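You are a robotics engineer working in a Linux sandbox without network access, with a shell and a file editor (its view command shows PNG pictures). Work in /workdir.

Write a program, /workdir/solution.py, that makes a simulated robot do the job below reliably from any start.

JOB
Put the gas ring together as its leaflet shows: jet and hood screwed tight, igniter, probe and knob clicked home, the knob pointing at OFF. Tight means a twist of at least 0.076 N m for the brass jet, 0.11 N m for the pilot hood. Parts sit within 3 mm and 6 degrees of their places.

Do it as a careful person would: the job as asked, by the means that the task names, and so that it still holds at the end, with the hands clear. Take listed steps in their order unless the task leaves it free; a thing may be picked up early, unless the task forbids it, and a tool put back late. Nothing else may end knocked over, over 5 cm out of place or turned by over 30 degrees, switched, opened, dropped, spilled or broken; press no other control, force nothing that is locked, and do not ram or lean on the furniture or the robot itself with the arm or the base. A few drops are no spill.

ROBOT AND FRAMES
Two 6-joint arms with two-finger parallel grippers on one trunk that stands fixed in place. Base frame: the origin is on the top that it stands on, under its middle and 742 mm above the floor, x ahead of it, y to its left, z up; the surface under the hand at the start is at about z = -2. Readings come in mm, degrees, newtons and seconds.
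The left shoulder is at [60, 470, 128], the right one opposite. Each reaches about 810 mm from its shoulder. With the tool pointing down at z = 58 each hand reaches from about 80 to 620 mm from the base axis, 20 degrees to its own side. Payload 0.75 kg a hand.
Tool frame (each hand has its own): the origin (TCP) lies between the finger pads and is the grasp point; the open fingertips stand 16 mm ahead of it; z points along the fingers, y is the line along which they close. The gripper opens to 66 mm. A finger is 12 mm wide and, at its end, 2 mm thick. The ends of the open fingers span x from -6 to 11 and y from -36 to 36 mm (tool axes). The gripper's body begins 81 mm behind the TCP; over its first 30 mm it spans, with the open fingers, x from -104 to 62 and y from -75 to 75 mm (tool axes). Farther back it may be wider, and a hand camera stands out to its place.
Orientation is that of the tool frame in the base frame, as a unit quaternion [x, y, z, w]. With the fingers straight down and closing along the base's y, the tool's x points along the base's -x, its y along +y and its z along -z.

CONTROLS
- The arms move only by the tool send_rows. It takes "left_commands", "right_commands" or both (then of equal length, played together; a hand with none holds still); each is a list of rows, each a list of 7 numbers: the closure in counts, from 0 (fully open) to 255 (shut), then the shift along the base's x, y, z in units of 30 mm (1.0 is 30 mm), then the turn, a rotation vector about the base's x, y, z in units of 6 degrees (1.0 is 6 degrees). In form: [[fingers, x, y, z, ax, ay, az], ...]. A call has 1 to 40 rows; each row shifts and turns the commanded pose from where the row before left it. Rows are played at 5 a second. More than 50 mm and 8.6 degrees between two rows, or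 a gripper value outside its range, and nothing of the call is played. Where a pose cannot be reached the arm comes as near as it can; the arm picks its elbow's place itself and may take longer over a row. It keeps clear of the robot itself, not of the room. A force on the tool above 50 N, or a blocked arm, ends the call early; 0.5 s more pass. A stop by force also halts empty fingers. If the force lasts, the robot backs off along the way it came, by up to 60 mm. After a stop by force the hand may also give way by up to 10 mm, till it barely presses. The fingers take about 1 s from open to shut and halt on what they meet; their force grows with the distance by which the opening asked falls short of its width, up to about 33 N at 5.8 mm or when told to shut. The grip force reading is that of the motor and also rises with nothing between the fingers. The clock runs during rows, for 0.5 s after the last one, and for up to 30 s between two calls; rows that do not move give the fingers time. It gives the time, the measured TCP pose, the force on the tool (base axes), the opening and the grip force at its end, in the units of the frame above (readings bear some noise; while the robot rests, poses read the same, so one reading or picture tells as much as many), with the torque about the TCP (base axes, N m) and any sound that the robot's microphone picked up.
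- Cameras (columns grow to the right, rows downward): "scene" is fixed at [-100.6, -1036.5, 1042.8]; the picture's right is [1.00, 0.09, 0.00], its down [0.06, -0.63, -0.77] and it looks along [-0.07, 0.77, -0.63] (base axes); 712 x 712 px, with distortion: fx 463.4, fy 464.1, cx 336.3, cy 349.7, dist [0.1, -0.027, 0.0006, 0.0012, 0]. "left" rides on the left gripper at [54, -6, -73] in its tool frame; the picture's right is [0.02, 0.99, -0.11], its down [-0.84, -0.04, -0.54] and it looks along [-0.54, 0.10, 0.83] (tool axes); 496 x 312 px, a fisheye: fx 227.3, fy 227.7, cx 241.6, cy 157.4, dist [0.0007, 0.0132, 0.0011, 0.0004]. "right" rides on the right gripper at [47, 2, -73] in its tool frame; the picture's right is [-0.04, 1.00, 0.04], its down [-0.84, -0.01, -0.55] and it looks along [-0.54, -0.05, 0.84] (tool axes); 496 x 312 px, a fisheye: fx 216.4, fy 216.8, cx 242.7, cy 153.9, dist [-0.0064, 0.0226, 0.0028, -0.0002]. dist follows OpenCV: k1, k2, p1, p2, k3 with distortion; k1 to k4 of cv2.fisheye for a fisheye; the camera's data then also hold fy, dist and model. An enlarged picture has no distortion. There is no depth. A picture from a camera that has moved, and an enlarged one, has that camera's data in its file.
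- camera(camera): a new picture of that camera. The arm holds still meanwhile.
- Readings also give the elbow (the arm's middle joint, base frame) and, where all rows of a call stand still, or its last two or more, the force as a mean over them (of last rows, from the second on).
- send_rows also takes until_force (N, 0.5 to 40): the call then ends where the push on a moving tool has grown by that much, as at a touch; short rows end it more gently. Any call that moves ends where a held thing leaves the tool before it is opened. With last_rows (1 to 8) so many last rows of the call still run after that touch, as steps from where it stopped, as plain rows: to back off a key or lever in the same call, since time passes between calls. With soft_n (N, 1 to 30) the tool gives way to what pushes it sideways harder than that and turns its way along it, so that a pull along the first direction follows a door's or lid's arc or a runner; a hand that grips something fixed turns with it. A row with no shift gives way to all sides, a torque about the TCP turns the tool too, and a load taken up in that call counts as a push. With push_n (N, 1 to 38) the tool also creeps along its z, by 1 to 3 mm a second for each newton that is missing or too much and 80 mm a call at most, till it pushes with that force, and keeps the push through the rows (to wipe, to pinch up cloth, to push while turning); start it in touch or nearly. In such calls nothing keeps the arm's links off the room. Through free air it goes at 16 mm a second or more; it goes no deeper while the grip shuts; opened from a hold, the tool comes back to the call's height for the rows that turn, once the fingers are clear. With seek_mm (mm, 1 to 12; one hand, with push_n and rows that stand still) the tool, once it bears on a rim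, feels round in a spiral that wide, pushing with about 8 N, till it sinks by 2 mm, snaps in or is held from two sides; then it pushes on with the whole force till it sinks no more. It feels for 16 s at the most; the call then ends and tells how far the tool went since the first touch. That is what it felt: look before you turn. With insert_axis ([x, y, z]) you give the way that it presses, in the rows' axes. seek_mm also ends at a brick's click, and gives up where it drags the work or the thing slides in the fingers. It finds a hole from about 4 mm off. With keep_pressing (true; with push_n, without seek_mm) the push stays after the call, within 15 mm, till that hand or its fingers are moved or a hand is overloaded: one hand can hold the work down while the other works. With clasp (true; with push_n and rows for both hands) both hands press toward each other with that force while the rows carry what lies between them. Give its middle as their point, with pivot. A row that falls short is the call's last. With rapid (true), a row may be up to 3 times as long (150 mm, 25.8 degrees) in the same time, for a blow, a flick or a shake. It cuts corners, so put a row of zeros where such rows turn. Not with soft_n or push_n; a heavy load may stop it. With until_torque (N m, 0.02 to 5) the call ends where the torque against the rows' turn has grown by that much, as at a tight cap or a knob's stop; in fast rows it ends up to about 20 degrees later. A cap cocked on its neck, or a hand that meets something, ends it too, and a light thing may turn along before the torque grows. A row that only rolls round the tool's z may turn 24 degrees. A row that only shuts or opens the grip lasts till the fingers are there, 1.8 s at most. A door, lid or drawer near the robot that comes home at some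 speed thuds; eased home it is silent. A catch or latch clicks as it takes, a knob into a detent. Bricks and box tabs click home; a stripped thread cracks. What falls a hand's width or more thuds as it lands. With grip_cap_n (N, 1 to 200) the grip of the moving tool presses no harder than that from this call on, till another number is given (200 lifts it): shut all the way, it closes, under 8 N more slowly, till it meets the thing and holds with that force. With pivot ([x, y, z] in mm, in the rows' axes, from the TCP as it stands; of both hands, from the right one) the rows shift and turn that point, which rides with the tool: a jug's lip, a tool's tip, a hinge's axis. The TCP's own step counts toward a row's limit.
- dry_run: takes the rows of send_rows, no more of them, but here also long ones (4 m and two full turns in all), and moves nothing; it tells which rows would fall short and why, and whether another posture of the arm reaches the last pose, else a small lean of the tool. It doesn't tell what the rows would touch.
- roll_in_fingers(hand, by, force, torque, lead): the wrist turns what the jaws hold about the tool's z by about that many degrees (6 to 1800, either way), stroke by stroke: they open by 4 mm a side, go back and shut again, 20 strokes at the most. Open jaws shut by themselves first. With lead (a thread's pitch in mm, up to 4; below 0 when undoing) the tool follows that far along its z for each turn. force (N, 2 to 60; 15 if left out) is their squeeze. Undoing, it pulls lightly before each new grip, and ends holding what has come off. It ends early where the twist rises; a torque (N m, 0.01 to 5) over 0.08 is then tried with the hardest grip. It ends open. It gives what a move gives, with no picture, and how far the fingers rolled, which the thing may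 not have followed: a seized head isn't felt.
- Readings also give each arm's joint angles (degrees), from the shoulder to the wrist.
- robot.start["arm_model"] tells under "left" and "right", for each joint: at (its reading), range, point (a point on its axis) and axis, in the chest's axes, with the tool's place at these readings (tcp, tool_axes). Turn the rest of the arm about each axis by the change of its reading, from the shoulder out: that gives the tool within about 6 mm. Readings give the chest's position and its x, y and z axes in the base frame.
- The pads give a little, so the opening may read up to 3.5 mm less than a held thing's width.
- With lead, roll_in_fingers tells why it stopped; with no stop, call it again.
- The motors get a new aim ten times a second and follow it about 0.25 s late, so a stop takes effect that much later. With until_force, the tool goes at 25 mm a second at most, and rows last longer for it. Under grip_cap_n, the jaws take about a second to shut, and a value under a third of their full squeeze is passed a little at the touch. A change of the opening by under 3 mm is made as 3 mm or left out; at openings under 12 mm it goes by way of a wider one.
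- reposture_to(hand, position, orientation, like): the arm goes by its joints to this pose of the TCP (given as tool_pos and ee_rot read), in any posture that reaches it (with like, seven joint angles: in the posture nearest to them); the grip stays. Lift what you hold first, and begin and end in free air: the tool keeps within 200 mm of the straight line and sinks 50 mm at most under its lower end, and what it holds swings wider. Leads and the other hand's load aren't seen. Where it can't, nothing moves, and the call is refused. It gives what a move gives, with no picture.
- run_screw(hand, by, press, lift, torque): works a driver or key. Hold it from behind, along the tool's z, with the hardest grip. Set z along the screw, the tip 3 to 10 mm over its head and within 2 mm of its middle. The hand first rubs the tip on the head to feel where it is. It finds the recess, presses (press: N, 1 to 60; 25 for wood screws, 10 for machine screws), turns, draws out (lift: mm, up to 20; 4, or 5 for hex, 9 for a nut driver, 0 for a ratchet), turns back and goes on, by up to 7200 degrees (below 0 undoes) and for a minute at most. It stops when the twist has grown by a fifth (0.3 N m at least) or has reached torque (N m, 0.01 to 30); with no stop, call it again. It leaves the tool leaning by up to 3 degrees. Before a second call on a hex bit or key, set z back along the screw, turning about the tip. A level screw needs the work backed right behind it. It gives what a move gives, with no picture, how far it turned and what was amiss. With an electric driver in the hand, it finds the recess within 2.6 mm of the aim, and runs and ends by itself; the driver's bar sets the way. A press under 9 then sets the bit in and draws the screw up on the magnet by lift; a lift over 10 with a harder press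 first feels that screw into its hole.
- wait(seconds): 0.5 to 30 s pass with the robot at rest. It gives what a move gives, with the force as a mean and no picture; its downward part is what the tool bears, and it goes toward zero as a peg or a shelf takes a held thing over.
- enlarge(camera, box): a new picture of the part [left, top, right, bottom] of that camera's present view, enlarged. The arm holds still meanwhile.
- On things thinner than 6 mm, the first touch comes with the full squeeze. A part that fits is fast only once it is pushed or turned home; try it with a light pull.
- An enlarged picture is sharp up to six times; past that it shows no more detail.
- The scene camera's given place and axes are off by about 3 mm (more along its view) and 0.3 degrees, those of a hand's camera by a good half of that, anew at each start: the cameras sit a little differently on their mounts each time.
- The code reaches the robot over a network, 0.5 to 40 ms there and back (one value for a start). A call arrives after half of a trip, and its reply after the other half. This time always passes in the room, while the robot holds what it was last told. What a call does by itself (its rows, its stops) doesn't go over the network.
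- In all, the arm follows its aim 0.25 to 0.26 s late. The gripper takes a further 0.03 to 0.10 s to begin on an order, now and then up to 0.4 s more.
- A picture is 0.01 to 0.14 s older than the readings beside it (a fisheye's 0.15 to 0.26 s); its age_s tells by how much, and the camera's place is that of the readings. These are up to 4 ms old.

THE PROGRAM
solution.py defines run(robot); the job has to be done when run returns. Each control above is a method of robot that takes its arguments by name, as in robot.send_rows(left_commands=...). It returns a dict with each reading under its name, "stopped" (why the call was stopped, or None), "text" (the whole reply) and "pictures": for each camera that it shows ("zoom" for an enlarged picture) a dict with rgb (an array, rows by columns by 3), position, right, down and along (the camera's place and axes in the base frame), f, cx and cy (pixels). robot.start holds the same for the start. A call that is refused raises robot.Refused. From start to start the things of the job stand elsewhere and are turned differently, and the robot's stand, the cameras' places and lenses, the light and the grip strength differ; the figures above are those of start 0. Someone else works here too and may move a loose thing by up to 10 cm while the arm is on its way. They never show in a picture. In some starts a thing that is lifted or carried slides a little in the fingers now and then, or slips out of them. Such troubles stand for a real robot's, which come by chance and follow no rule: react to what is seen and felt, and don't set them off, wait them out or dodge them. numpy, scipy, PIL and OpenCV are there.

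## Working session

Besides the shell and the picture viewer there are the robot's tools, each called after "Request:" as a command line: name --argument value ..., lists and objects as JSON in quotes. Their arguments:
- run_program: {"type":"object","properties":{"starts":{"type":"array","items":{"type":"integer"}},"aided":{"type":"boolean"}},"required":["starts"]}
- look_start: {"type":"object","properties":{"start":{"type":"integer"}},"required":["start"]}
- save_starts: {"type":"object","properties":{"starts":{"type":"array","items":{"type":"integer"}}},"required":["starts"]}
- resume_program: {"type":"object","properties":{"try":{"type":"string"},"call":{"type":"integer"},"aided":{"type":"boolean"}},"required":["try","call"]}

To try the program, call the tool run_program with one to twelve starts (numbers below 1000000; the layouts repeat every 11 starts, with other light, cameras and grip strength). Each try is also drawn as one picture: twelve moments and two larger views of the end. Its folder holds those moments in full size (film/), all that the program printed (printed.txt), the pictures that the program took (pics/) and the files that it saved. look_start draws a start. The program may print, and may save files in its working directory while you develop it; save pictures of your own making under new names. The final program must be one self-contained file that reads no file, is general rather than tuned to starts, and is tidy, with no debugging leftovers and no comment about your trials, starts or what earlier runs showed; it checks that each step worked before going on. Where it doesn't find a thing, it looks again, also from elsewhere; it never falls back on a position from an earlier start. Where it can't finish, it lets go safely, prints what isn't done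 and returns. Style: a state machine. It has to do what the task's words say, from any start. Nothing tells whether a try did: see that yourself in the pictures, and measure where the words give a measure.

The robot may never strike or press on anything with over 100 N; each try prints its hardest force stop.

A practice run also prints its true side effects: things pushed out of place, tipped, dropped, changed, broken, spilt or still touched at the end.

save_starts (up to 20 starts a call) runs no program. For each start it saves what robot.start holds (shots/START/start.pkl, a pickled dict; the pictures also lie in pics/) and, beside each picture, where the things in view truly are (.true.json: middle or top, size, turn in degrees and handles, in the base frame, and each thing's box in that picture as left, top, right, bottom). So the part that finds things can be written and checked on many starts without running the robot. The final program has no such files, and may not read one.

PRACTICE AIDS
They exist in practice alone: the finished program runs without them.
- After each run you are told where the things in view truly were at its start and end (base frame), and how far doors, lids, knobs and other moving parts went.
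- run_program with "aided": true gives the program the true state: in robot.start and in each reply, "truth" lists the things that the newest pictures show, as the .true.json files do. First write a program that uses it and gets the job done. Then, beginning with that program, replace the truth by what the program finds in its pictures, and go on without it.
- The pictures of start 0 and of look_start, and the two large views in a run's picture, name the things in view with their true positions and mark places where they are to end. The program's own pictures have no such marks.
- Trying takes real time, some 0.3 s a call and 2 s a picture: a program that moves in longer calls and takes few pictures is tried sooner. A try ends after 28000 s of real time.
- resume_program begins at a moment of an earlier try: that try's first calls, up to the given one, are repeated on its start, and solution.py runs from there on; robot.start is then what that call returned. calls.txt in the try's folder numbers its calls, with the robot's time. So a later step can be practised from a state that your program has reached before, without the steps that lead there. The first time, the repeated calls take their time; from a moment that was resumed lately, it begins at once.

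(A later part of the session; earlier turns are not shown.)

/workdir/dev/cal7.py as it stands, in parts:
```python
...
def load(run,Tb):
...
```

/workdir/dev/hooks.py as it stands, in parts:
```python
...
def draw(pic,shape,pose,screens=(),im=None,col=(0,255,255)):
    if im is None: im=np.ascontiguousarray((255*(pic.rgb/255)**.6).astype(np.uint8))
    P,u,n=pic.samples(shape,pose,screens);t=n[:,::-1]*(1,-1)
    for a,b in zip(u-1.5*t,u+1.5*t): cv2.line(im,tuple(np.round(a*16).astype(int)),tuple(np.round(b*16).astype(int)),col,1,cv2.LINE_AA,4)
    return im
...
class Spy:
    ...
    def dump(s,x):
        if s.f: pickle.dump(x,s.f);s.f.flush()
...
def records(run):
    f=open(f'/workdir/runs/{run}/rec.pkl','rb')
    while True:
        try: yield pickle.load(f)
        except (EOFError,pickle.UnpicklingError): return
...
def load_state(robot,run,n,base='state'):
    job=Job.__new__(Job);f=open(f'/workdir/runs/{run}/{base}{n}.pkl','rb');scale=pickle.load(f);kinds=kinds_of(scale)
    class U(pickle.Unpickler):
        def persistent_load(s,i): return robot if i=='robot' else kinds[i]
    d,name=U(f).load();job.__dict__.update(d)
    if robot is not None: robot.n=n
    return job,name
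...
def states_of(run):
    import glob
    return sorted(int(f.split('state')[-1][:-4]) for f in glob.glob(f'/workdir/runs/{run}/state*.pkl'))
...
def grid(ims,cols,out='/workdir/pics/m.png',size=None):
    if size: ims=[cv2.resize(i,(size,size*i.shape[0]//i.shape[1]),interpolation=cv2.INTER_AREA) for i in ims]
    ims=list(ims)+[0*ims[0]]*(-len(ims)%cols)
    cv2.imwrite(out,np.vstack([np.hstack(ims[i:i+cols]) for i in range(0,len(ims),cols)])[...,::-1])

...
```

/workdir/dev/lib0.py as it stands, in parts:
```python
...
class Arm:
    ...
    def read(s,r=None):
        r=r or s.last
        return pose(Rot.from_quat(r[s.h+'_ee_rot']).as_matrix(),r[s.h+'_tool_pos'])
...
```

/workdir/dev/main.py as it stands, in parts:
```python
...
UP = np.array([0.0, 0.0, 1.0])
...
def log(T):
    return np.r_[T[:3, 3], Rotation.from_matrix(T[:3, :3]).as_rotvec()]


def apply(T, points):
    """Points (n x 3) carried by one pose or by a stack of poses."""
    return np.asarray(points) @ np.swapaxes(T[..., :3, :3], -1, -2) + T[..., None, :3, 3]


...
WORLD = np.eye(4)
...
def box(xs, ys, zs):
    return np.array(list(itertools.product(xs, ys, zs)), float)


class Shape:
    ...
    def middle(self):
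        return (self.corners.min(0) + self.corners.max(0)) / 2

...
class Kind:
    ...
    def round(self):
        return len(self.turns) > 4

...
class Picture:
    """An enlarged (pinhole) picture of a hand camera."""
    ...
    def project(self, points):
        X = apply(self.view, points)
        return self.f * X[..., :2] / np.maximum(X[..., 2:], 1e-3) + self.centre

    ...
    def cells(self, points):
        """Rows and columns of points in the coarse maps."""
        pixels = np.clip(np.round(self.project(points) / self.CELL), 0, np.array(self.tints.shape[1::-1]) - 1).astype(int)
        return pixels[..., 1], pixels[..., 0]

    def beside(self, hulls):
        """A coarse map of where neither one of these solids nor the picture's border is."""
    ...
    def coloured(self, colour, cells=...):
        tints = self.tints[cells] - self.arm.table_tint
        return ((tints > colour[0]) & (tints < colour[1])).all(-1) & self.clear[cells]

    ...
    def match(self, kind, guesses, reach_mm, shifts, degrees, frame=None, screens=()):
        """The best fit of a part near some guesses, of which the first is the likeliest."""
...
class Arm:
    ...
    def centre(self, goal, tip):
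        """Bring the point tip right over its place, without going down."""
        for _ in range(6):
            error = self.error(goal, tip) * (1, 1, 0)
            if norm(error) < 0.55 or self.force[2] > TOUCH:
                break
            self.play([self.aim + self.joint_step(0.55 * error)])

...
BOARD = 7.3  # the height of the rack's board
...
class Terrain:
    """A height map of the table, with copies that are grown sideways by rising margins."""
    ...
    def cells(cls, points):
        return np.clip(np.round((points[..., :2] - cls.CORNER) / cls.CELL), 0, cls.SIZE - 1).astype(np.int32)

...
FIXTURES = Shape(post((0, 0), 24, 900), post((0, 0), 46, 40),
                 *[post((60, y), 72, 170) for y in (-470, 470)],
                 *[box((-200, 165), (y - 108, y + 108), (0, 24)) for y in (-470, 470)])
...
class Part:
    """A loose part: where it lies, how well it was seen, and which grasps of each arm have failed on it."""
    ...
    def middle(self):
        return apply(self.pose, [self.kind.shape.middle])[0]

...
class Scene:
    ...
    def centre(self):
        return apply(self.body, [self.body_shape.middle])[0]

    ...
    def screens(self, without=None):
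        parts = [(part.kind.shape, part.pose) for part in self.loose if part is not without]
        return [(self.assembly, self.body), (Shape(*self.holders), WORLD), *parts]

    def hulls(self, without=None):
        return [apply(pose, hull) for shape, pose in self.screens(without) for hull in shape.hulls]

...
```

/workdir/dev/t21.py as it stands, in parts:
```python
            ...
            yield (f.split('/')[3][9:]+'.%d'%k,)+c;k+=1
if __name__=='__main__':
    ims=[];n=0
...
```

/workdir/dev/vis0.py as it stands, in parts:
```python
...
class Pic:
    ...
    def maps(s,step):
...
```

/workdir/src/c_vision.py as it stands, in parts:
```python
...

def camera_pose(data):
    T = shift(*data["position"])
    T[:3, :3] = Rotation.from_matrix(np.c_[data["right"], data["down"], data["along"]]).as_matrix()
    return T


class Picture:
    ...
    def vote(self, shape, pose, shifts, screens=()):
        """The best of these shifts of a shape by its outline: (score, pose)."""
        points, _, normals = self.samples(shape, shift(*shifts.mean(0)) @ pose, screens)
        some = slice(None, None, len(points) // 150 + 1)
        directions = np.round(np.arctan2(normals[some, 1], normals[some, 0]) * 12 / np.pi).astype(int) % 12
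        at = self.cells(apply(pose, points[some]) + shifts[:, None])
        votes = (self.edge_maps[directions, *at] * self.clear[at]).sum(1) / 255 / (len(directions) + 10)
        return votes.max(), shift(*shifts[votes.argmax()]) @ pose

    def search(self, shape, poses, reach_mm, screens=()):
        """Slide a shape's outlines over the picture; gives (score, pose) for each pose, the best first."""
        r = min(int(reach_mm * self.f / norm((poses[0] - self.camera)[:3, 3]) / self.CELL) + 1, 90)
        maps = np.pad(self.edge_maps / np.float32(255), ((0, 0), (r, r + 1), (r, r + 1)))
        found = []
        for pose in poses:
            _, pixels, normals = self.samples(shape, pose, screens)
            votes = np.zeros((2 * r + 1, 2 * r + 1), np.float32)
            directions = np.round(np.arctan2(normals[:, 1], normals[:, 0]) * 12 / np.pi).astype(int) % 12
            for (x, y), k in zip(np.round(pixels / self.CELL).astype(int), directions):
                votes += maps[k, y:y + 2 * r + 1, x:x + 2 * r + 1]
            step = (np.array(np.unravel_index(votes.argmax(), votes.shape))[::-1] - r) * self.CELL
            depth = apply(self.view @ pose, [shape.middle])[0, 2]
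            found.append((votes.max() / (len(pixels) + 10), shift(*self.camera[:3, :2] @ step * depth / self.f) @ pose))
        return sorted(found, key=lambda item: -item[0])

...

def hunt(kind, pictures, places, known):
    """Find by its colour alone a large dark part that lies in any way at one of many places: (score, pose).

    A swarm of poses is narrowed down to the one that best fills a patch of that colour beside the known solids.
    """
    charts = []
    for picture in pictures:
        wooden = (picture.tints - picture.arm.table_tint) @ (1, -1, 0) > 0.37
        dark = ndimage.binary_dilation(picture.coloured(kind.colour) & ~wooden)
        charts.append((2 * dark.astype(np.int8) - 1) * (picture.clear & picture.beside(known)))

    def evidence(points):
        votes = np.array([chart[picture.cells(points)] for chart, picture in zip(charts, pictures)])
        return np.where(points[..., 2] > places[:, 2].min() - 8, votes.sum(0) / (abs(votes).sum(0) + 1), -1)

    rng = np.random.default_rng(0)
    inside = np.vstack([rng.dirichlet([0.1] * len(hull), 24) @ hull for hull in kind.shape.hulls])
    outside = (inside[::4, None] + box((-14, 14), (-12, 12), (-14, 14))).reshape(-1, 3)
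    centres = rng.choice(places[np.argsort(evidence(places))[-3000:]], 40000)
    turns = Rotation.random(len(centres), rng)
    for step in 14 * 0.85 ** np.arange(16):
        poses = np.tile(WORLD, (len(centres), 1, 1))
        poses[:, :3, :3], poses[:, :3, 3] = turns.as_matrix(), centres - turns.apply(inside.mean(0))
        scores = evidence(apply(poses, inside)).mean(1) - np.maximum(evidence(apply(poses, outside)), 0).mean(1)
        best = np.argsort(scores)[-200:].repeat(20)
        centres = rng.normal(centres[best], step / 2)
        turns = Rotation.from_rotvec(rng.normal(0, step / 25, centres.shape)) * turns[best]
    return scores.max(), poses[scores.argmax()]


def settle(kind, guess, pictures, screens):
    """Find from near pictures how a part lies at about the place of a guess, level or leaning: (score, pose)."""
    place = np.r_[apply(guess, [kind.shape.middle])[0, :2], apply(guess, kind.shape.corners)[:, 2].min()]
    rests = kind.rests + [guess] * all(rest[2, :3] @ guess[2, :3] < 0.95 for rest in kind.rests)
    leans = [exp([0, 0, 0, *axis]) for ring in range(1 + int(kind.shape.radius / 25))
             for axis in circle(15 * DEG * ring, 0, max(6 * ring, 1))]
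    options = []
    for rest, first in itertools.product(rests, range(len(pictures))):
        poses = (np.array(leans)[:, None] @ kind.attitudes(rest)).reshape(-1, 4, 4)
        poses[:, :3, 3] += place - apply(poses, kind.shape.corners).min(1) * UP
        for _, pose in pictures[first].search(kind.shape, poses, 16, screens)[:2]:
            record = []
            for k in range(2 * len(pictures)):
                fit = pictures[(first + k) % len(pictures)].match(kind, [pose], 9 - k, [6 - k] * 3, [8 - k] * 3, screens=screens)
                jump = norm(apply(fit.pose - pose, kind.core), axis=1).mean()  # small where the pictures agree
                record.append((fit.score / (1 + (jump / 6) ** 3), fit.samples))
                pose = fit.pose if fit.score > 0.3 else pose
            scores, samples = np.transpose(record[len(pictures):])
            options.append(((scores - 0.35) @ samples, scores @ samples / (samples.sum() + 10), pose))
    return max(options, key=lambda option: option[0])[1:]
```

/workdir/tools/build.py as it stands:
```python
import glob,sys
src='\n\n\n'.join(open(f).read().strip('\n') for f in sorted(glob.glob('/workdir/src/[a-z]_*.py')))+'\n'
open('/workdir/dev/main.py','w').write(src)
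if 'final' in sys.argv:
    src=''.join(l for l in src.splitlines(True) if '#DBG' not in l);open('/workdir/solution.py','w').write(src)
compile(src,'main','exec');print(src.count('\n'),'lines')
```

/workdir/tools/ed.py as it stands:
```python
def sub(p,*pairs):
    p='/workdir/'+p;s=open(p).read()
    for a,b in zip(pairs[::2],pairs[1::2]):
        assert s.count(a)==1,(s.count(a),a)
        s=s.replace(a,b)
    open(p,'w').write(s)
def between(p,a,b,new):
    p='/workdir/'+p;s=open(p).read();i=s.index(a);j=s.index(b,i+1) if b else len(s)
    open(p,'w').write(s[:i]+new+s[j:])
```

```bash
cd /workdir && grep -l "settled support" runs/*/log.txt | while read f; do echo $f; grep -A1 "settled support" $f | sed -E 's/#[0-9]+//g; s/ +/ /g' | grep -v '^--' | paste - - | cut -c1-120 | head -30; done; ls -la runs/*.pkl | head -30; grep -l "sup2\?\.pkl" dev/*.py; grep -n "^TILTS\|^PAD" src/*.py
```

```text
runs/036_start37/log.txt
 settled support 0.53 [319.73 -79.05 50.66] [-0.09 -0. 1. ] 8.6	> examine 187 222.4 1502
runs/037_start27/log.txt
 settled support 0.26 [654.08 -31.53 27.56] [0.04 0.87 0.49] 7.9	 review dish 0.58 [0.7 0.47]
 settled support 0.38 [395.09 167.73 18.77] [-0.12 -0.99 -0.05] 13.8	 review dish 0.58 [0.7 0.47]
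 settled support 0.28 [ 409.52 -368.78 39.03] [0.24 0. 0.97] 5.1	 review dish 0.58 [0.7 0.47]
 settled support 0.38 [ 323.29 -192.8 0.22] [ 0.02 -1. -0.02] -1.0	 review dish 0.58 [0.7 0.47]
runs/037_start38/log.txt
 settled support 0.26 [393.44 211.92 12.7 ] [-0.36 -0.93 -0.06] 0.7	 review dish 0.67 [0.64 0.62 0.7 ]
 settled support 0.34 [582.88 -64.19 6.38] [ 0.01 1. -0.1 ] 1.7	 review dish 0.67 [0.64 0.62 0.7 ]
 settled support 0.36 [ 319.63 -166.24 42.79] [-0.08 0.04 1. ] 1.7	 review dish 0.67 [0.64 0.62 0.7 ]
runs/039_start41/log.txt
 settled support 0.28 [273.54 -67.63 51.59] [-0.22 -0. 0.98] 9.2	> take_stock 1445 1448.3 2578
 settled support 0.26 [572.36 147.53 26.59] [-0.18 -0.14 0.97] -15.4	> take_stock 1469 1503.1 2657
 settled support 0.28 [ 3.68 -31.02 56.62] [-0.01 0.08 1. ] 18.8	> take_stock 1494 1561.0 2760
 settled support 0.23 [ -54.97 -317.48 40.09] [-0.5 0.27 0.82] -4.9	> take_stock 1516 1610.5 2872
 settled support 0.31 [458.28 550.35 33.05] [ 0.47 -0. 0.88] 7.8	> take_stock 1540 1664.9 2969
 settled support 0.19 [ 704.11 -344.29 37.83] [ 0.41 -0.89 0.22] 37.7	> take_stock 1672 1809.8 3230
 settled support 0.27 [ 281.93 -345.66 5.59] [-0.05 -0.99 0.13] 1.7	> take_stock 1694 1856.0 3377
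 settled support 0.21 [ 471.12 -446.83 32.84] [-0. 0.4 0.91] -2.3	> take_stock 1717 1902.0 3538
 settled support 0.29 [29.5 4.16 40.31] [ 0.05 -0.06 1. ] 3.7	> take_stock 1742 1956.5 3704
 settled support 0.26 [549.92 291.28 64.87] [0.02 0. 1. ] 28.1	> take_stock 1764 2004.3 3866
 settled support 0.3 [ 727.11 -349.52 35.79] [0.13 0.63 0.77] 7.7	> take_stock 2412 2651.5 4892
 settled support 0.2 [ 389.69 -499.22 28.35] [ 0.04 -0.4 0.91] -6.6	> take_stock 2436 2709.2 4994
 settled support 0.38 [244.37 -72.06 20. ] [-1. -0.01 0. ] -1.5	> take_stock 2459 2757.8 5095
 settled support 0.17 [349.33 88.31 42.01] [-0.92 0.25 -0.3 ] 9.2	> take_stock 2484 2815.0 5208
 settled support 0.19 [560.24 50.29 50.6 ] [-0.39 0.42 0.82] 7.9	> take_stock 2507 2865.9 5324
 settled support 0.27 [217.28 29.35 59.86] [-0.19 -0.92 -0.35] 42.7	> take_stock 2634 3008.3 5613
runs/039_start53/log.txt
 settled support 0.28 [230.7 133.06 66.29] [ 0.7 -0.13 -0.71] 18.7	> take_stock 1292 1301.8 2307
 settled support 0.14 [ -2.87 -134.41 82.8 ] [ 0.5 -0.56 -0.66] 41.0	> take_stock 1317 1365.6 2421
 settled support 0.27 [-75.25 23.21 35.32] [ 1. -0.08 -0.02] 9.8	> take_stock 1342 1420.3 2507
 settled support 0.2 [219.34 753.49 55.98] [-0.48 -0.14 0.87] 7.5	> take_stock 1365 1472.8 2601
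 settled support 0.18 [687.07 488.92 13.44] [ 0.35 -0.87 -0.34] -11.4	> take_stock 1390 1540.9 2689
 settled support 0.2 [ 380.35 -371.24 30.2 ] [0.01 0.43 0.9 ] -7.5	> take_stock 1517 1687.5 2993
 settled support 0.26 [ 705.75 -400.65 25.81] [-0.44 -0.65 -0.62] -11.3	> take_stock 1540 1738.1 3155
 settled support 0.25 [ 311.77 -438.02 88.43] [0.03 0.55 0.84] 53.5	> take_stock 1562 1784.9 3310
 settled support 0.34 [550.39 -10.61 13.34] [0.03 0.49 0.87] -22.9	> take_stock 1586 1843.5 3483
 settled support 0.38 [260.36 178.84 68.9 ] [ 0.09 -0.9 0.42] 51.6	> take_stock 1609 1889.6 3642
 settled support 0.26 [-41.66 25.16 42.71] [-0.48 -0.16 0.86] -5.7	> take_stock 1726 2050.2 4035
 settled support 0.3 [-12.82 603.46 34.58] [-0.02 0.42 0.91] -4.0	> take_stock 1751 2106.5 4246
 settled support 0.23 [-30.35 -35.56 91.68] [-0.26 -0.03 0.97] 45.6	> take_stock 1775 2170.2 4441
 settled support 0.31 [ 6.12 802.02 26.26] [-0.26 0.77 0.58] -6.1	> take_stock 1799 2224.0 4637
 settled support 0.3 [ 438.19 -113.45 10.52] [0.18 0.89 0.41] -5.1	> take_stock 1823 2279.6 4843
 settled support 0.62 [136.54 -35.5 3.29] [ 0.89 -0. 0.46] -0.7	> examine 2207 2719.9 5789
runs/039_start58/log.txt
 settled support 0.28 [-121.04 -98.15 33.17] [-0.43 0.84 0.34] 7.0	> take_stock 1544 1577.0 2789
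 settled support 0.63 [ 281.33 -117.36 13.97] [0.98 0. 0.22] -0.6	> examine 1672 1722.2 3059
-rw-r--r-- 1 agent agent   3698205 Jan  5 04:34 runs/headcases.pkl
-rw-r--r-- 1 agent agent      2636 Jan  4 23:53 runs/loose0.pkl
-rw-r--r-- 1 agent agent      2805 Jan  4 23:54 runs/loose1.pkl
-rw-r--r-- 1 agent agent      2805 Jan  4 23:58 runs/loose10.pkl
-rw-r--r-- 1 agent agent      2805 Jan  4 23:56 runs/loose13.pkl
-rw-r--r-- 1 agent agent      2805 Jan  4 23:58 runs/loose16.pkl
-rw-r--r-- 1 agent agent      2636 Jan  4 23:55 runs/loose18.pkl
-rw-r--r-- 1 agent agent      2805 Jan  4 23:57 runs/loose3.pkl
-rw-r--r-- 1 agent agent      2805 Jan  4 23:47 runs/loose4.pkl
-rw-r--r-- 1 agent agent      2805 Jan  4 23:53 runs/loose6.pkl
-rw-r--r-- 1 agent agent      2805 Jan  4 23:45 runs/loose8.pkl
-rw-r--r-- 1 agent agent      2805 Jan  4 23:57 runs/loose9.pkl
-rw-r--r-- 1 agent agent 135691914 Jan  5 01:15 runs/sup.pkl
-rw-r--r-- 1 agent agent 103288682 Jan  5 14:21 runs/sup2.pkl
-rw-r--r-- 1 agent agent  52265164 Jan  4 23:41 runs/sv0.pkl
-rw-r--r-- 1 agent agent  52265164 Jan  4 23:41 runs/sv1.pkl
-rw-r--r-- 1 agent agent  52265164 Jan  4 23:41 runs/sv10.pkl
-rw-r--r-- 1 agent agent  52265164 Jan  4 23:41 runs/sv13.pkl
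-rw-r--r-- 1 agent agent  52265164 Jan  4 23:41 runs/sv16.pkl
-rw-r--r-- 1 agent agent  52265164 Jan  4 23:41 runs/sv18.pkl
-rw-r--r-- 1 agent agent  52265164 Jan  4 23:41 runs/sv3.pkl
-rw-r--r-- 1 agent agent  52265164 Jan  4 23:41 runs/sv4.pkl
-rw-r--r-- 1 agent agent  52265164 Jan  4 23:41 runs/sv6.pkl
-rw-r--r-- 1 agent agent  52265164 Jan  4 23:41 runs/sv8.pkl
-rw-r--r-- 1 agent agent  52265164 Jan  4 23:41 runs/sv9.pkl
dev/t28.py
dev/t29.py
dev/t31.py
src/b_models.py:253:PAD = np.array([0.0, 0.0, 10.0])  # where the fingertips hold a part (tool frame)
src/b_models.py:254:TILTS = range(-50, 51, 10)
```

```bash
cd /workdir && cat > dev/cases.py <<'E'
import sys; sys.path.insert(0,'/workdir/dev')
from hooks import *
def near_case(run,n):
    """the job at an examine state n, and the pictures that it took then"""
    f=f'/workdir/runs/{run}/near{n}.pkl'
    job,_=load_state(None,run,n)
    if not os.path.exists(f):
        nxt=min(int(l.split()[2]) for l in open(f'/workdir/runs/{run}/log.txt') if l.startswith('> ') and int(l.split()[2])>n)
        out=[];n0=states_of(run)[0];w=None
        for i,(name,k,r) in enumerate(records(run)):
            if n0+i>nxt: break
            if name!='enlarge': last=r
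            elif n0+i>n: out.append((k['camera'],r['pictures']['zoom'],last[k['camera']+'_width']))
        pickle.dump(out,open(f,'wb'))
    ps=[]
    for side,d,w in pickle.load(open(f,'rb')):
        arm=[a for a in job.arms if a.side==side][0];arm.width=w;ps.append(Picture(d,arm))
    return job,ps
NEAR=[('039_start41',1423),('039_start41',2436),('039_start53',1269),('039_start53',2185),('039_start58',1648)]
E
cat > dev/t37.py <<'E'
from cases import *
ims=[]
for run,n in NEAR:
    job,ps=near_case(run,n);k=job.scene.kinds['support']
    for p in ps[4::5]:
        im=np.ascontiguousarray((255*(p.rgb/255)**.6).astype(np.uint8));ims.append(im)
    for p in ps[4::5]:
        im=np.ascontiguousarray((255*(p.rgb/255)**.6).astype(np.uint8))
        wooden = (p.tints - p.arm.table_tint) @ (1, -1, 0) > 0.37
        known = [hull for hull in job.scene.hulls() if np.ptp(hull[:, 0]) < 150]
        m=cv2.resize((p.coloured(k.colour)&~wooden).astype(np.uint8),im.shape[1::-1],interpolation=0)>0
        im[m]=(255,0,0);ims.append(im)
grid(ims,6,size=260)
E
cd dev && python3 t37.py
```

```text
(no output)
```

View /workdir/pics/m.png

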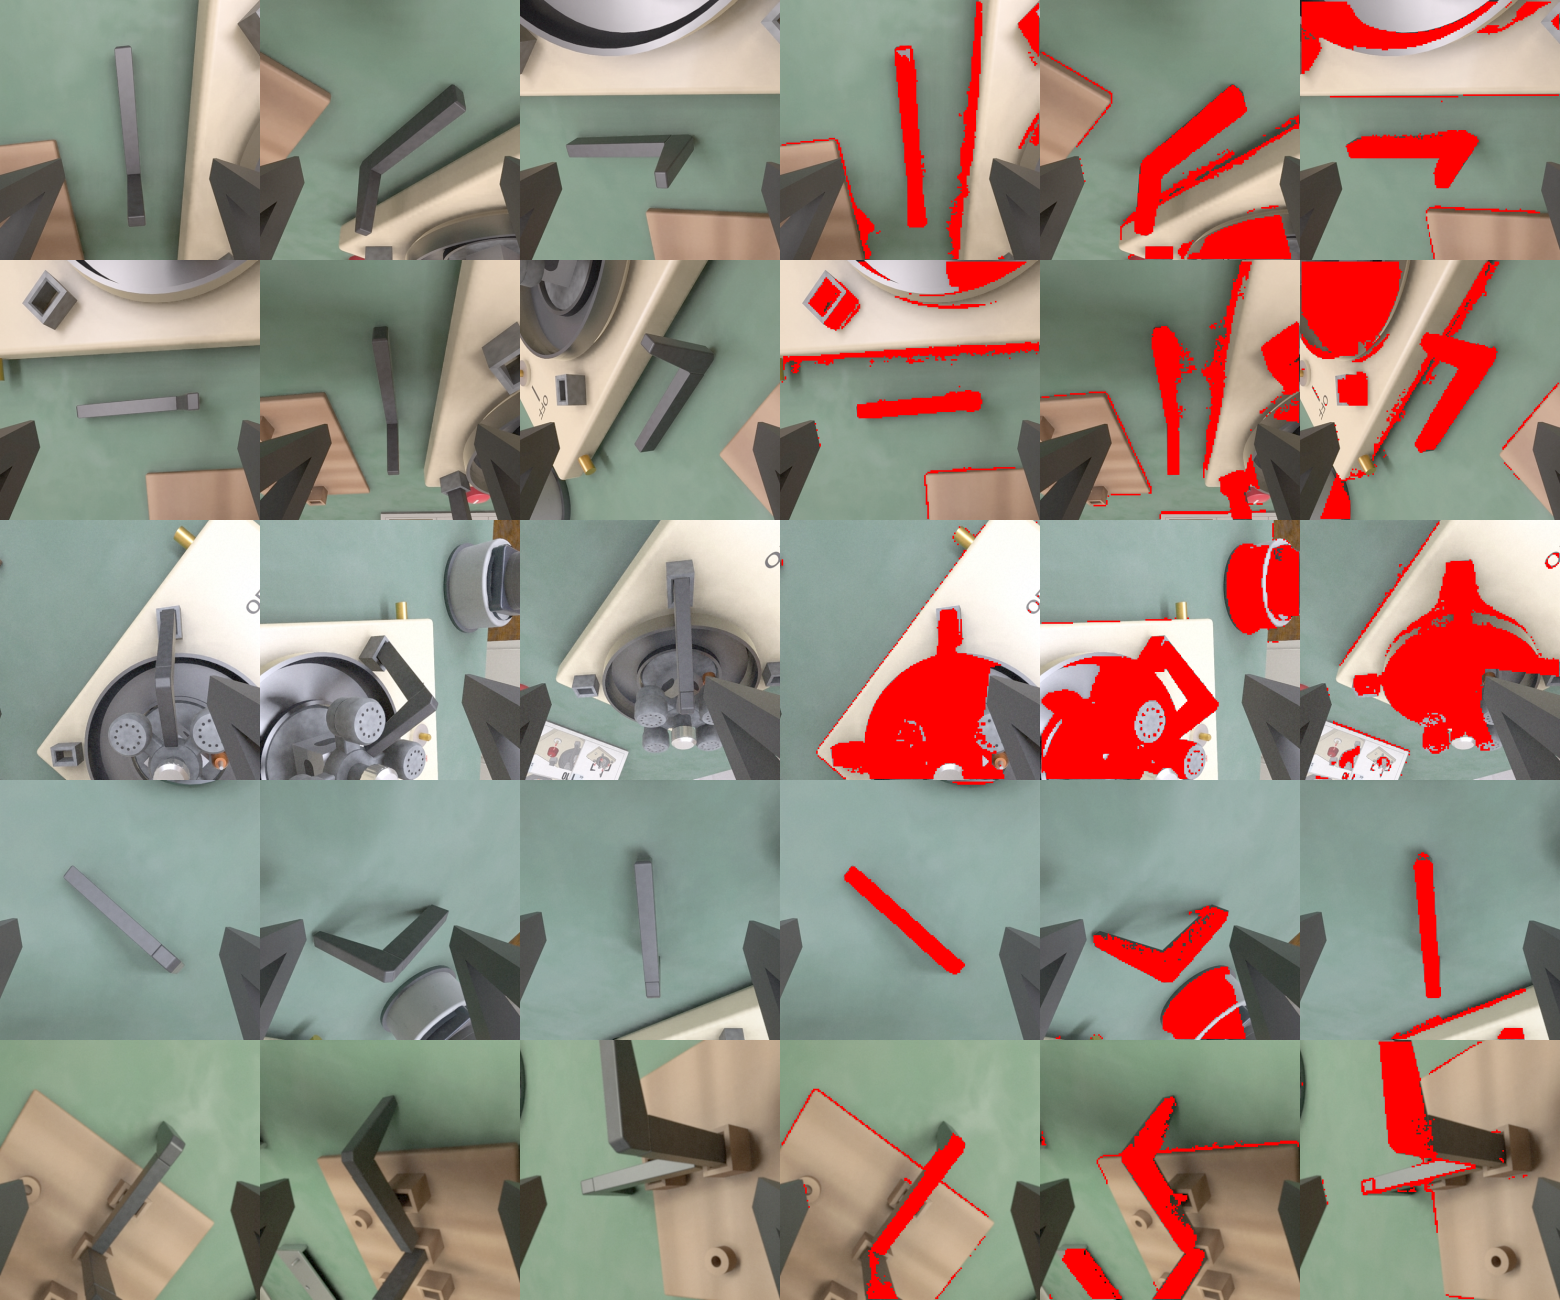

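```bash
cd /workdir/dev && cat > t38.py <<'E'
from cases import *
def hunt2(kind, pictures, places, known, W, swarms=40, first=1000):
    charts = []
    for picture in pictures:
        wooden = (picture.tints - picture.arm.table_tint) @ (1, -1, 0) > 0.37
        dark = ndimage.binary_dilation(picture.coloured(kind.colour) & ~wooden)
        charts.append((dark * picture.beside(known) * 1.0 - ~dark * picture.beside([])) * picture.clear)
    charts=[cv2.GaussianBlur(c,(0,0),1.5) for c in charts]
    edges=[np.array([cv2.GaussianBlur(cv2.dilate(m,np.ones((3,3))),(0,0),1.5) for m in p.edge_maps])*(p.clear&p.beside([])) for p in pictures]
    def evidence(points):
        votes = np.array([chart[picture.cells(points)] for chart, picture in zip(charts, pictures)])
        return np.where(points[..., 2] > places[:, 2].min() - 8, votes.sum(0) / (abs(votes).sum(0) + 1), -1)
    E=kind.shape.edges[::3]
    def lines(poses):
        a,b=apply(poses,E[:,:3]),apply(poses,E[:,:3]+E[:,3:]);s=0
        for p,m in zip(pictures,edges):
            t=p.project(b)-p.project(a);d=np.round(np.arctan2(t[...,0],-t[...,1])*12/np.pi).astype(int)%12
            s=s+m[d,*p.cells(a)].mean(-1)/255
        return s/len(pictures)
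    rng = np.random.default_rng(0)
    inside = np.vstack([rng.dirichlet([0.1] * len(hull), 24) @ hull for hull in kind.shape.hulls])
    outside = (inside[::4, None] + box((-14, 14), (-12, 12), (-14, 14))).reshape(-1, 3)
    likely=places[np.argsort(evidence(places))[-len(places)//100:]]
    out=[]
    for _ in range(swarms):
        centres = rng.normal(rng.choice(likely, first),6)
        turns = Rotation.random(len(centres), rng)
        for step in 14 * 0.85 ** np.arange(20):
            poses = np.tile(WORLD, (len(centres), 1, 1))
            poses[:, :3, :3], poses[:, :3, 3] = turns.as_matrix(), centres - turns.apply(inside.mean(0))
            scores = evidence(apply(poses, inside)).mean(1) - np.maximum(evidence(apply(poses, outside)), 0).mean(1)
            if W: scores+=W*lines(poses)
            best = np.argsort(scores)[-10:].repeat(15)
            centres = rng.normal(centres[best], step / 2)
            turns = Rotation.from_rotvec(rng.normal(0, step / 30, centres.shape)) * turns[best]
        out.append((scores.max(), poses[scores.argmax()]))
    return sorted(out,key=lambda o:-o[0])
def chain(kind,pose,pictures,screens,first=0):
    record = []
    for k in range(2 * len(pictures)):
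        fit = pictures[(first + k) % len(pictures)].match(kind, [pose], 9 - k, [6 - k] * 3, [8 - k] * 3, screens=screens)
        jump = norm(apply(fit.pose - pose, kind.core), axis=1).mean()
        record.append((fit.score / (1 + (jump / 6) ** 3), fit.samples,fit.score,jump))
        pose = fit.pose if fit.score > 0.3 else pose
    scores, samples,raw,jumps = np.transpose(record[len(pictures):])
    return (scores - 0.35) @ samples, scores @ samples / (samples.sum() + 10), pose,raw,jumps
if __name__=='__main__':
  ims=[]
  for run,n in NEAR:
    job,ps=near_case(run,n);sc=job.scene;k=sc.kinds['support'];part=[p for p in sc.loose if p.tumbled][0];ps=ps[4::5]
    known = [hull for hull in sc.hulls(part) if np.ptp(hull[:, 0]) < 150]+FIXTURES.hulls
    places=np.mgrid[-80:80:4,-80:80:4,4:130:4].reshape(3,-1).T+(*part.middle[:2],sc.table)
    for W in (0,1.5):
        t=time.time();H=hunt2(k,ps,places,known,W);t1=time.time()
        R=[chain(k,T,ps,sc.screens(part)) for _,T in H];b=max(R,key=lambda r:r[0])
        gap=np.array([norm(apply(T-b[2],k.core),axis=1).mean() for _,T in H])
        print(run,n,W,'t',round(t1-t),round(time.time()-t1),'best',round(b[1],2),b[3],b[4],b[2][2,:3],'n ok',sum(norm(apply(r[2]-b[2],k.core),axis=1).mean()<4 for r in R),'near',(gap<6).sum(),gap[:4],np.array([h[0] for h in H[:4]]))
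    ims+=[draw(p,k.shape,b[2],sc.screens(part),draw(p,k.shape,H[0][1],col=(255,0,0))) for p in ps]
  grid(ims,6,size=260)
E
timeout 570 python3 t38.py
```

```text
039_start41 1423 0 t 3 5 best 0.74 [0.78 0.75 0.78] [1.08 1.15 1.4 ] [-1.    0.    0.01] n ok 29 near 26 [4.46 4.9  5.64 5.48] [0.71 0.71 0.71 0.71]
039_start41 1423 1.5 t 5 5 best 0.74 [0.78 0.75 0.78] [1.08 1.15 1.4 ] [-1.    0.    0.01] n ok 36 near 36 [1.21 0.74 1.1  1.19] [1.46 1.46 1.46 1.46]
039_start41 2436 0 t 3 5 best 0.43 [0.65 0.76 0.76] [4.45 9.32 0.57] [-1.    0.01  0.01] n ok 25 near 24 [3.69 2.83 2.36 2.25] [0.74 0.73 0.73 0.73]
039_start41 2436 1.5 t 6 5 best 0.39 [0.53 0.46 0.4 ] [4.3  2.45 2.34] [-1.    0.04  0.05] n ok 7 near 7 [64.06 63.82 64.2  63.69] [1.55 1.55 1.55 1.55]
039_start53 1269 0 t 3 5 best 0.36 [0.64 0.41 0.4 ] [3.79 4.24 2.98] [-0.71  0.09  0.69] n ok 1 near 0 [63.98 71.81 71.02 71.36] [0.42 0.41 0.4  0.4 ]
039_start53 1269 1.5 t 6 5 best 0.71 [0.77 0.78 0.72] [2.53 1.18 1.35] [ 0.58 -0.03  0.82] n ok 18 near 18 [1.44 1.24 1.45 2.08] [1.19 1.19 1.19 1.19]
039_start53 2185 0 t 3 5 best 0.45 [0.67 0.52 0.56] [3.61 2.27 4.79] [-0.85 -0.05  0.52] n ok 1 near 0 [22.4  22.19 21.91 22.45] [0.71 0.71 0.71 0.71]
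039_start53 2185 1.5 t 5 5 best 0.48 [0.65 0.52 0.54] [1.96 2.27 5.03] [-0.85 -0.05  0.52] n ok 3 near 0 [23.51 23.17 22.77 23.54] [1.53 1.52 1.52 1.52]
039_start58 1648 0 t 3 2 best 0.31 [0.   0.37 0.  ] [0.   0.78 0.  ] [-0.58  0.8  -0.16] n ok 1 near 1 [10.39  9.95 11.29 12.67] [0.44 0.44 0.44 0.44]
039_start58 1648 1.5 t 5 5 best 0.64 [0.74 0.72 0.68] [3.61 1.77 1.65] [0.98 0.   0.22] n ok 36 near 36 [1.93 1.75 1.77 1.7 ] [1.15 1.15 1.15 1.15]
```

View /workdir/pics/m.png

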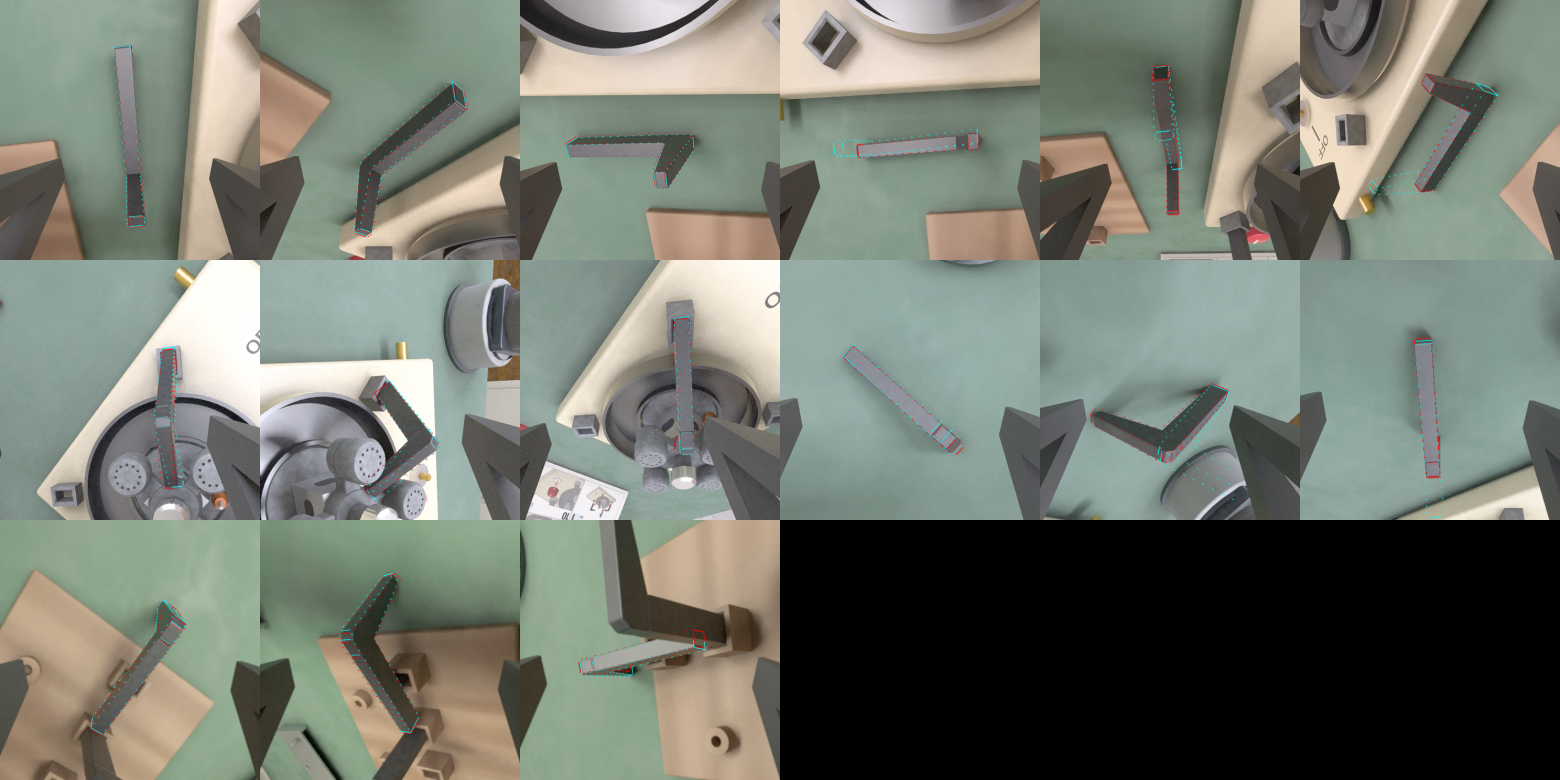

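```bash
cd /workdir && cp -r src /tmp/src_039 && python3 - <<'E'
import sys; sys.path.insert(0,'tools')
from ed import *
s=open('src/c_vision.py').read()
a=s.index('def hunt(');b=s.index('def settle(')
s=s[:a]+'''def hunt(kind, pictures, places, known):
    """Find a large dark part that lies in any way at one of many places: (score, pose).

    Swarms of poses are narrowed down to the one that best fills a patch of the part's colour
    beside the known solids, with its edges along those of the pictures.
    """
    colours, lines = [], []
    for picture in pictures:
        wooden = (picture.tints - picture.arm.table_tint) @ (1, -1, 0) > 0.37
        dark = ndimage.binary_dilation(picture.coloured(kind.colour) & ~wooden)
        shown = picture.clear & picture.beside([])
        colours.append(ndimage.gaussian_filter(np.where(dark, picture.beside(known), np.float32(-1)), 1.5) * shown)
        lines.append(ndimage.gaussian_filter(ndimage.maximum_filter(picture.edge_maps, (1, 3, 3)), (0, 1.5, 1.5)) * shown)

    def filled(points):
        votes = np.array([chart[picture.cells(points)] for chart, picture in zip(colours, pictures)])
        return np.where(points[..., 2] > places[:, 2].min() - 8, votes.sum(0) / (abs(votes).sum(0) + 1), -1)

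    def outlined(points, further):
        votes = []
        for chart, picture in zip(lines, pictures):
            tangents = picture.project(further) - picture.project(points)
            votes.append(chart[direction(tangents[..., ::-1] * (-1, 1)), *picture.cells(points)].mean(-1) / 255)
        return np.sort(votes, axis=0)[-3:].mean(0)

    rng, edges = np.random.default_rng(0), kind.shape.edges[::3]
    inside = np.vstack([rng.dirichlet([0.1] * len(hull), 24) @ hull for hull in kind.shape.hulls])
    outside = (inside[::4, None] + box((-14, 14), (-12, 12), (-14, 14))).reshape(-1, 3)
    likely, found = places[np.argsort(filled(places))[-len(places) // 100:]], []
    for _ in range(30):
        centres, turns = rng.normal(rng.choice(likely, 1000), 6), Rotation.random(1000, rng)
        for step in 14 * 0.85 ** np.arange(20):
            poses = np.tile(WORLD, (len(centres), 1, 1))
            poses[:, :3, :3], poses[:, :3, 3] = turns.as_matrix(), centres - turns.apply(inside.mean(0))
            scores = (filled(apply(poses, inside)).mean(1) - np.maximum(filled(apply(poses, outside)), 0).mean(1)
                      + 1.5 * outlined(apply(poses, edges[:, :3]), apply(poses, edges[:, :3] + edges[:, 3:])))
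            best = np.argsort(scores)[-10:].repeat(15)
            centres = rng.normal(centres[best], step / 2)
            turns = Rotation.from_rotvec(rng.normal(0, step / 30, centres.shape)) * turns[best]
        found.append((scores.max(), poses[scores.argmax()]))
    return max(found, key=lambda item: item[0])


'''+s[b:]
open('src/c_vision.py','w').write(s)
sub('src/c_vision.py',
'''def camera_pose(data):''','''def direction(normals):
    """Which of the twelve edge maps belongs to each normal in a picture."""
    return np.round(np.arctan2(normals[..., 1], normals[..., 0]) * 12 / np.pi).astype(int) % 12


def camera_pose(data):''',
'''        directions = np.round(np.arctan2(normals[some, 1], normals[some, 0]) * 12 / np.pi).astype(int) % 12
''','''        directions = direction(normals[some])
''',
'''            directions = np.round(np.arctan2(normals[:, 1], normals[:, 0]) * 12 / np.pi).astype(int) % 12
            for (x, y), k in zip(np.round(pixels / self.CELL).astype(int), directions):''',
'''            for (x, y), k in zip(np.round(pixels / self.CELL).astype(int), direction(normals)):''')
E
python3 tools/build.py; cd dev; cat > t39.py <<'E'
from cases import *
W=[('039_start41',1423,(244,-70)),('039_start53',1269,(228,120)),('039_start53',2185,(136,-35)),('039_start58',1498,(281,-117)),('039_start58',1648,(281,-117)),('039_start41',1649,(244,-70)),('039_start53',1494,(228,120))]
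for run,n,xy in W:
    job,_=load_state(None,run,n,'stock');sc=job.scene;k=sc.kinds['support'];ps=job.pictures
    known = [hull for hull in sc.hulls() if np.ptp(hull[:, 0]) < 150]+FIXTURES.hulls
    wide=[p for p in ps if p.f<1.5*min(o.f for o in ps)]
    terrain=Terrain(sc.chart, FIXTURES.hulls)
    places = np.mgrid[-60:700:6, -620:620:6, 4:120:6].reshape(3, -1).T + (0, sc.centre[1], 0)
    free = terrain.maps[3].reshape(Terrain.SIZE)[tuple(Terrain.cells(places).T)] < 2 * BOARD
    for R in (170,2000):
        f=free&(norm((places-sc.strays['support'].middle)[:,:2],axis=1)<R)
        t=time.time();s,T=hunt(k,wide,places[f]+sc.table*UP,known);m=Part(k,T).middle
        print(run,n,len(wide),R,round(time.time()-t),round(s,2),m,T[2,:3],'err',round(norm(m[:2]-xy)),'from stray',round(norm(sc.strays['support'].middle[:2]-xy)))
E
timeout 570 python3 t39.py
```

```text
2345 lines
039_start41 1423 3 170 4 1.05 [250.99 -70.78  -8.12] [ 0.89 -0.08  0.45] err 7 from stray 98
039_start41 1423 3 2000 5 1.05 [251.15 -71.03  -6.88] [ 0.9  -0.09  0.42] err 7 from stray 98
039_start53 1269 3 170 4 1.25 [232.09  87.36  78.  ] [0.01 0.56 0.83] err 33 from stray 57
039_start53 1269 3 2000 4 1.25 [232.66  86.17  77.12] [0.01 0.55 0.83] err 34 from stray 57
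039_start53 2185 3 170 4 1.45 [137.16 -36.15   0.71] [ 0.89 -0.02  0.46] err 2 from stray 12
039_start53 2185 3 2000 4 1.45 [137.48 -35.52   1.93] [ 0.89 -0.03  0.46] err 2 from stray 12
039_start58 1498 3 170 4 1.34 [ 284.49 -118.28   18.63] [0.97 0.03 0.24] err 4 from stray 11
039_start58 1498 3 2000 4 1.33 [ 283.17 -118.43   18.48] [0.97 0.03 0.25] err 3 from stray 11
039_start58 1648 26 170 30 1.59 [ 284.08 -116.77   20.55] [0.98 0.01 0.19] err 3 from stray 11
039_start58 1648 26 2000 28 1.6 [ 284.05 -117.19   20.61] [0.98 0.   0.19] err 3 from stray 11
039_start41 1649 36 170 38 1.74 [243.25 -69.01  23.09] [-1.   -0.07  0.  ] err 1 from stray 98
039_start41 1649 36 2000 37 1.73 [244.85 -68.71  22.99] [-1.   -0.05 -0.05] err 2 from stray 98
039_start53 1494 35 170 37 1.51 [232.74 118.12  69.36] [0.51 0.02 0.86] err 5 from stray 57
039_start53 1494 35 2000 36 1.52 [526.15  30.1   51.19] [ 0.78  0.52 -0.35] err 311 from stray 57
```

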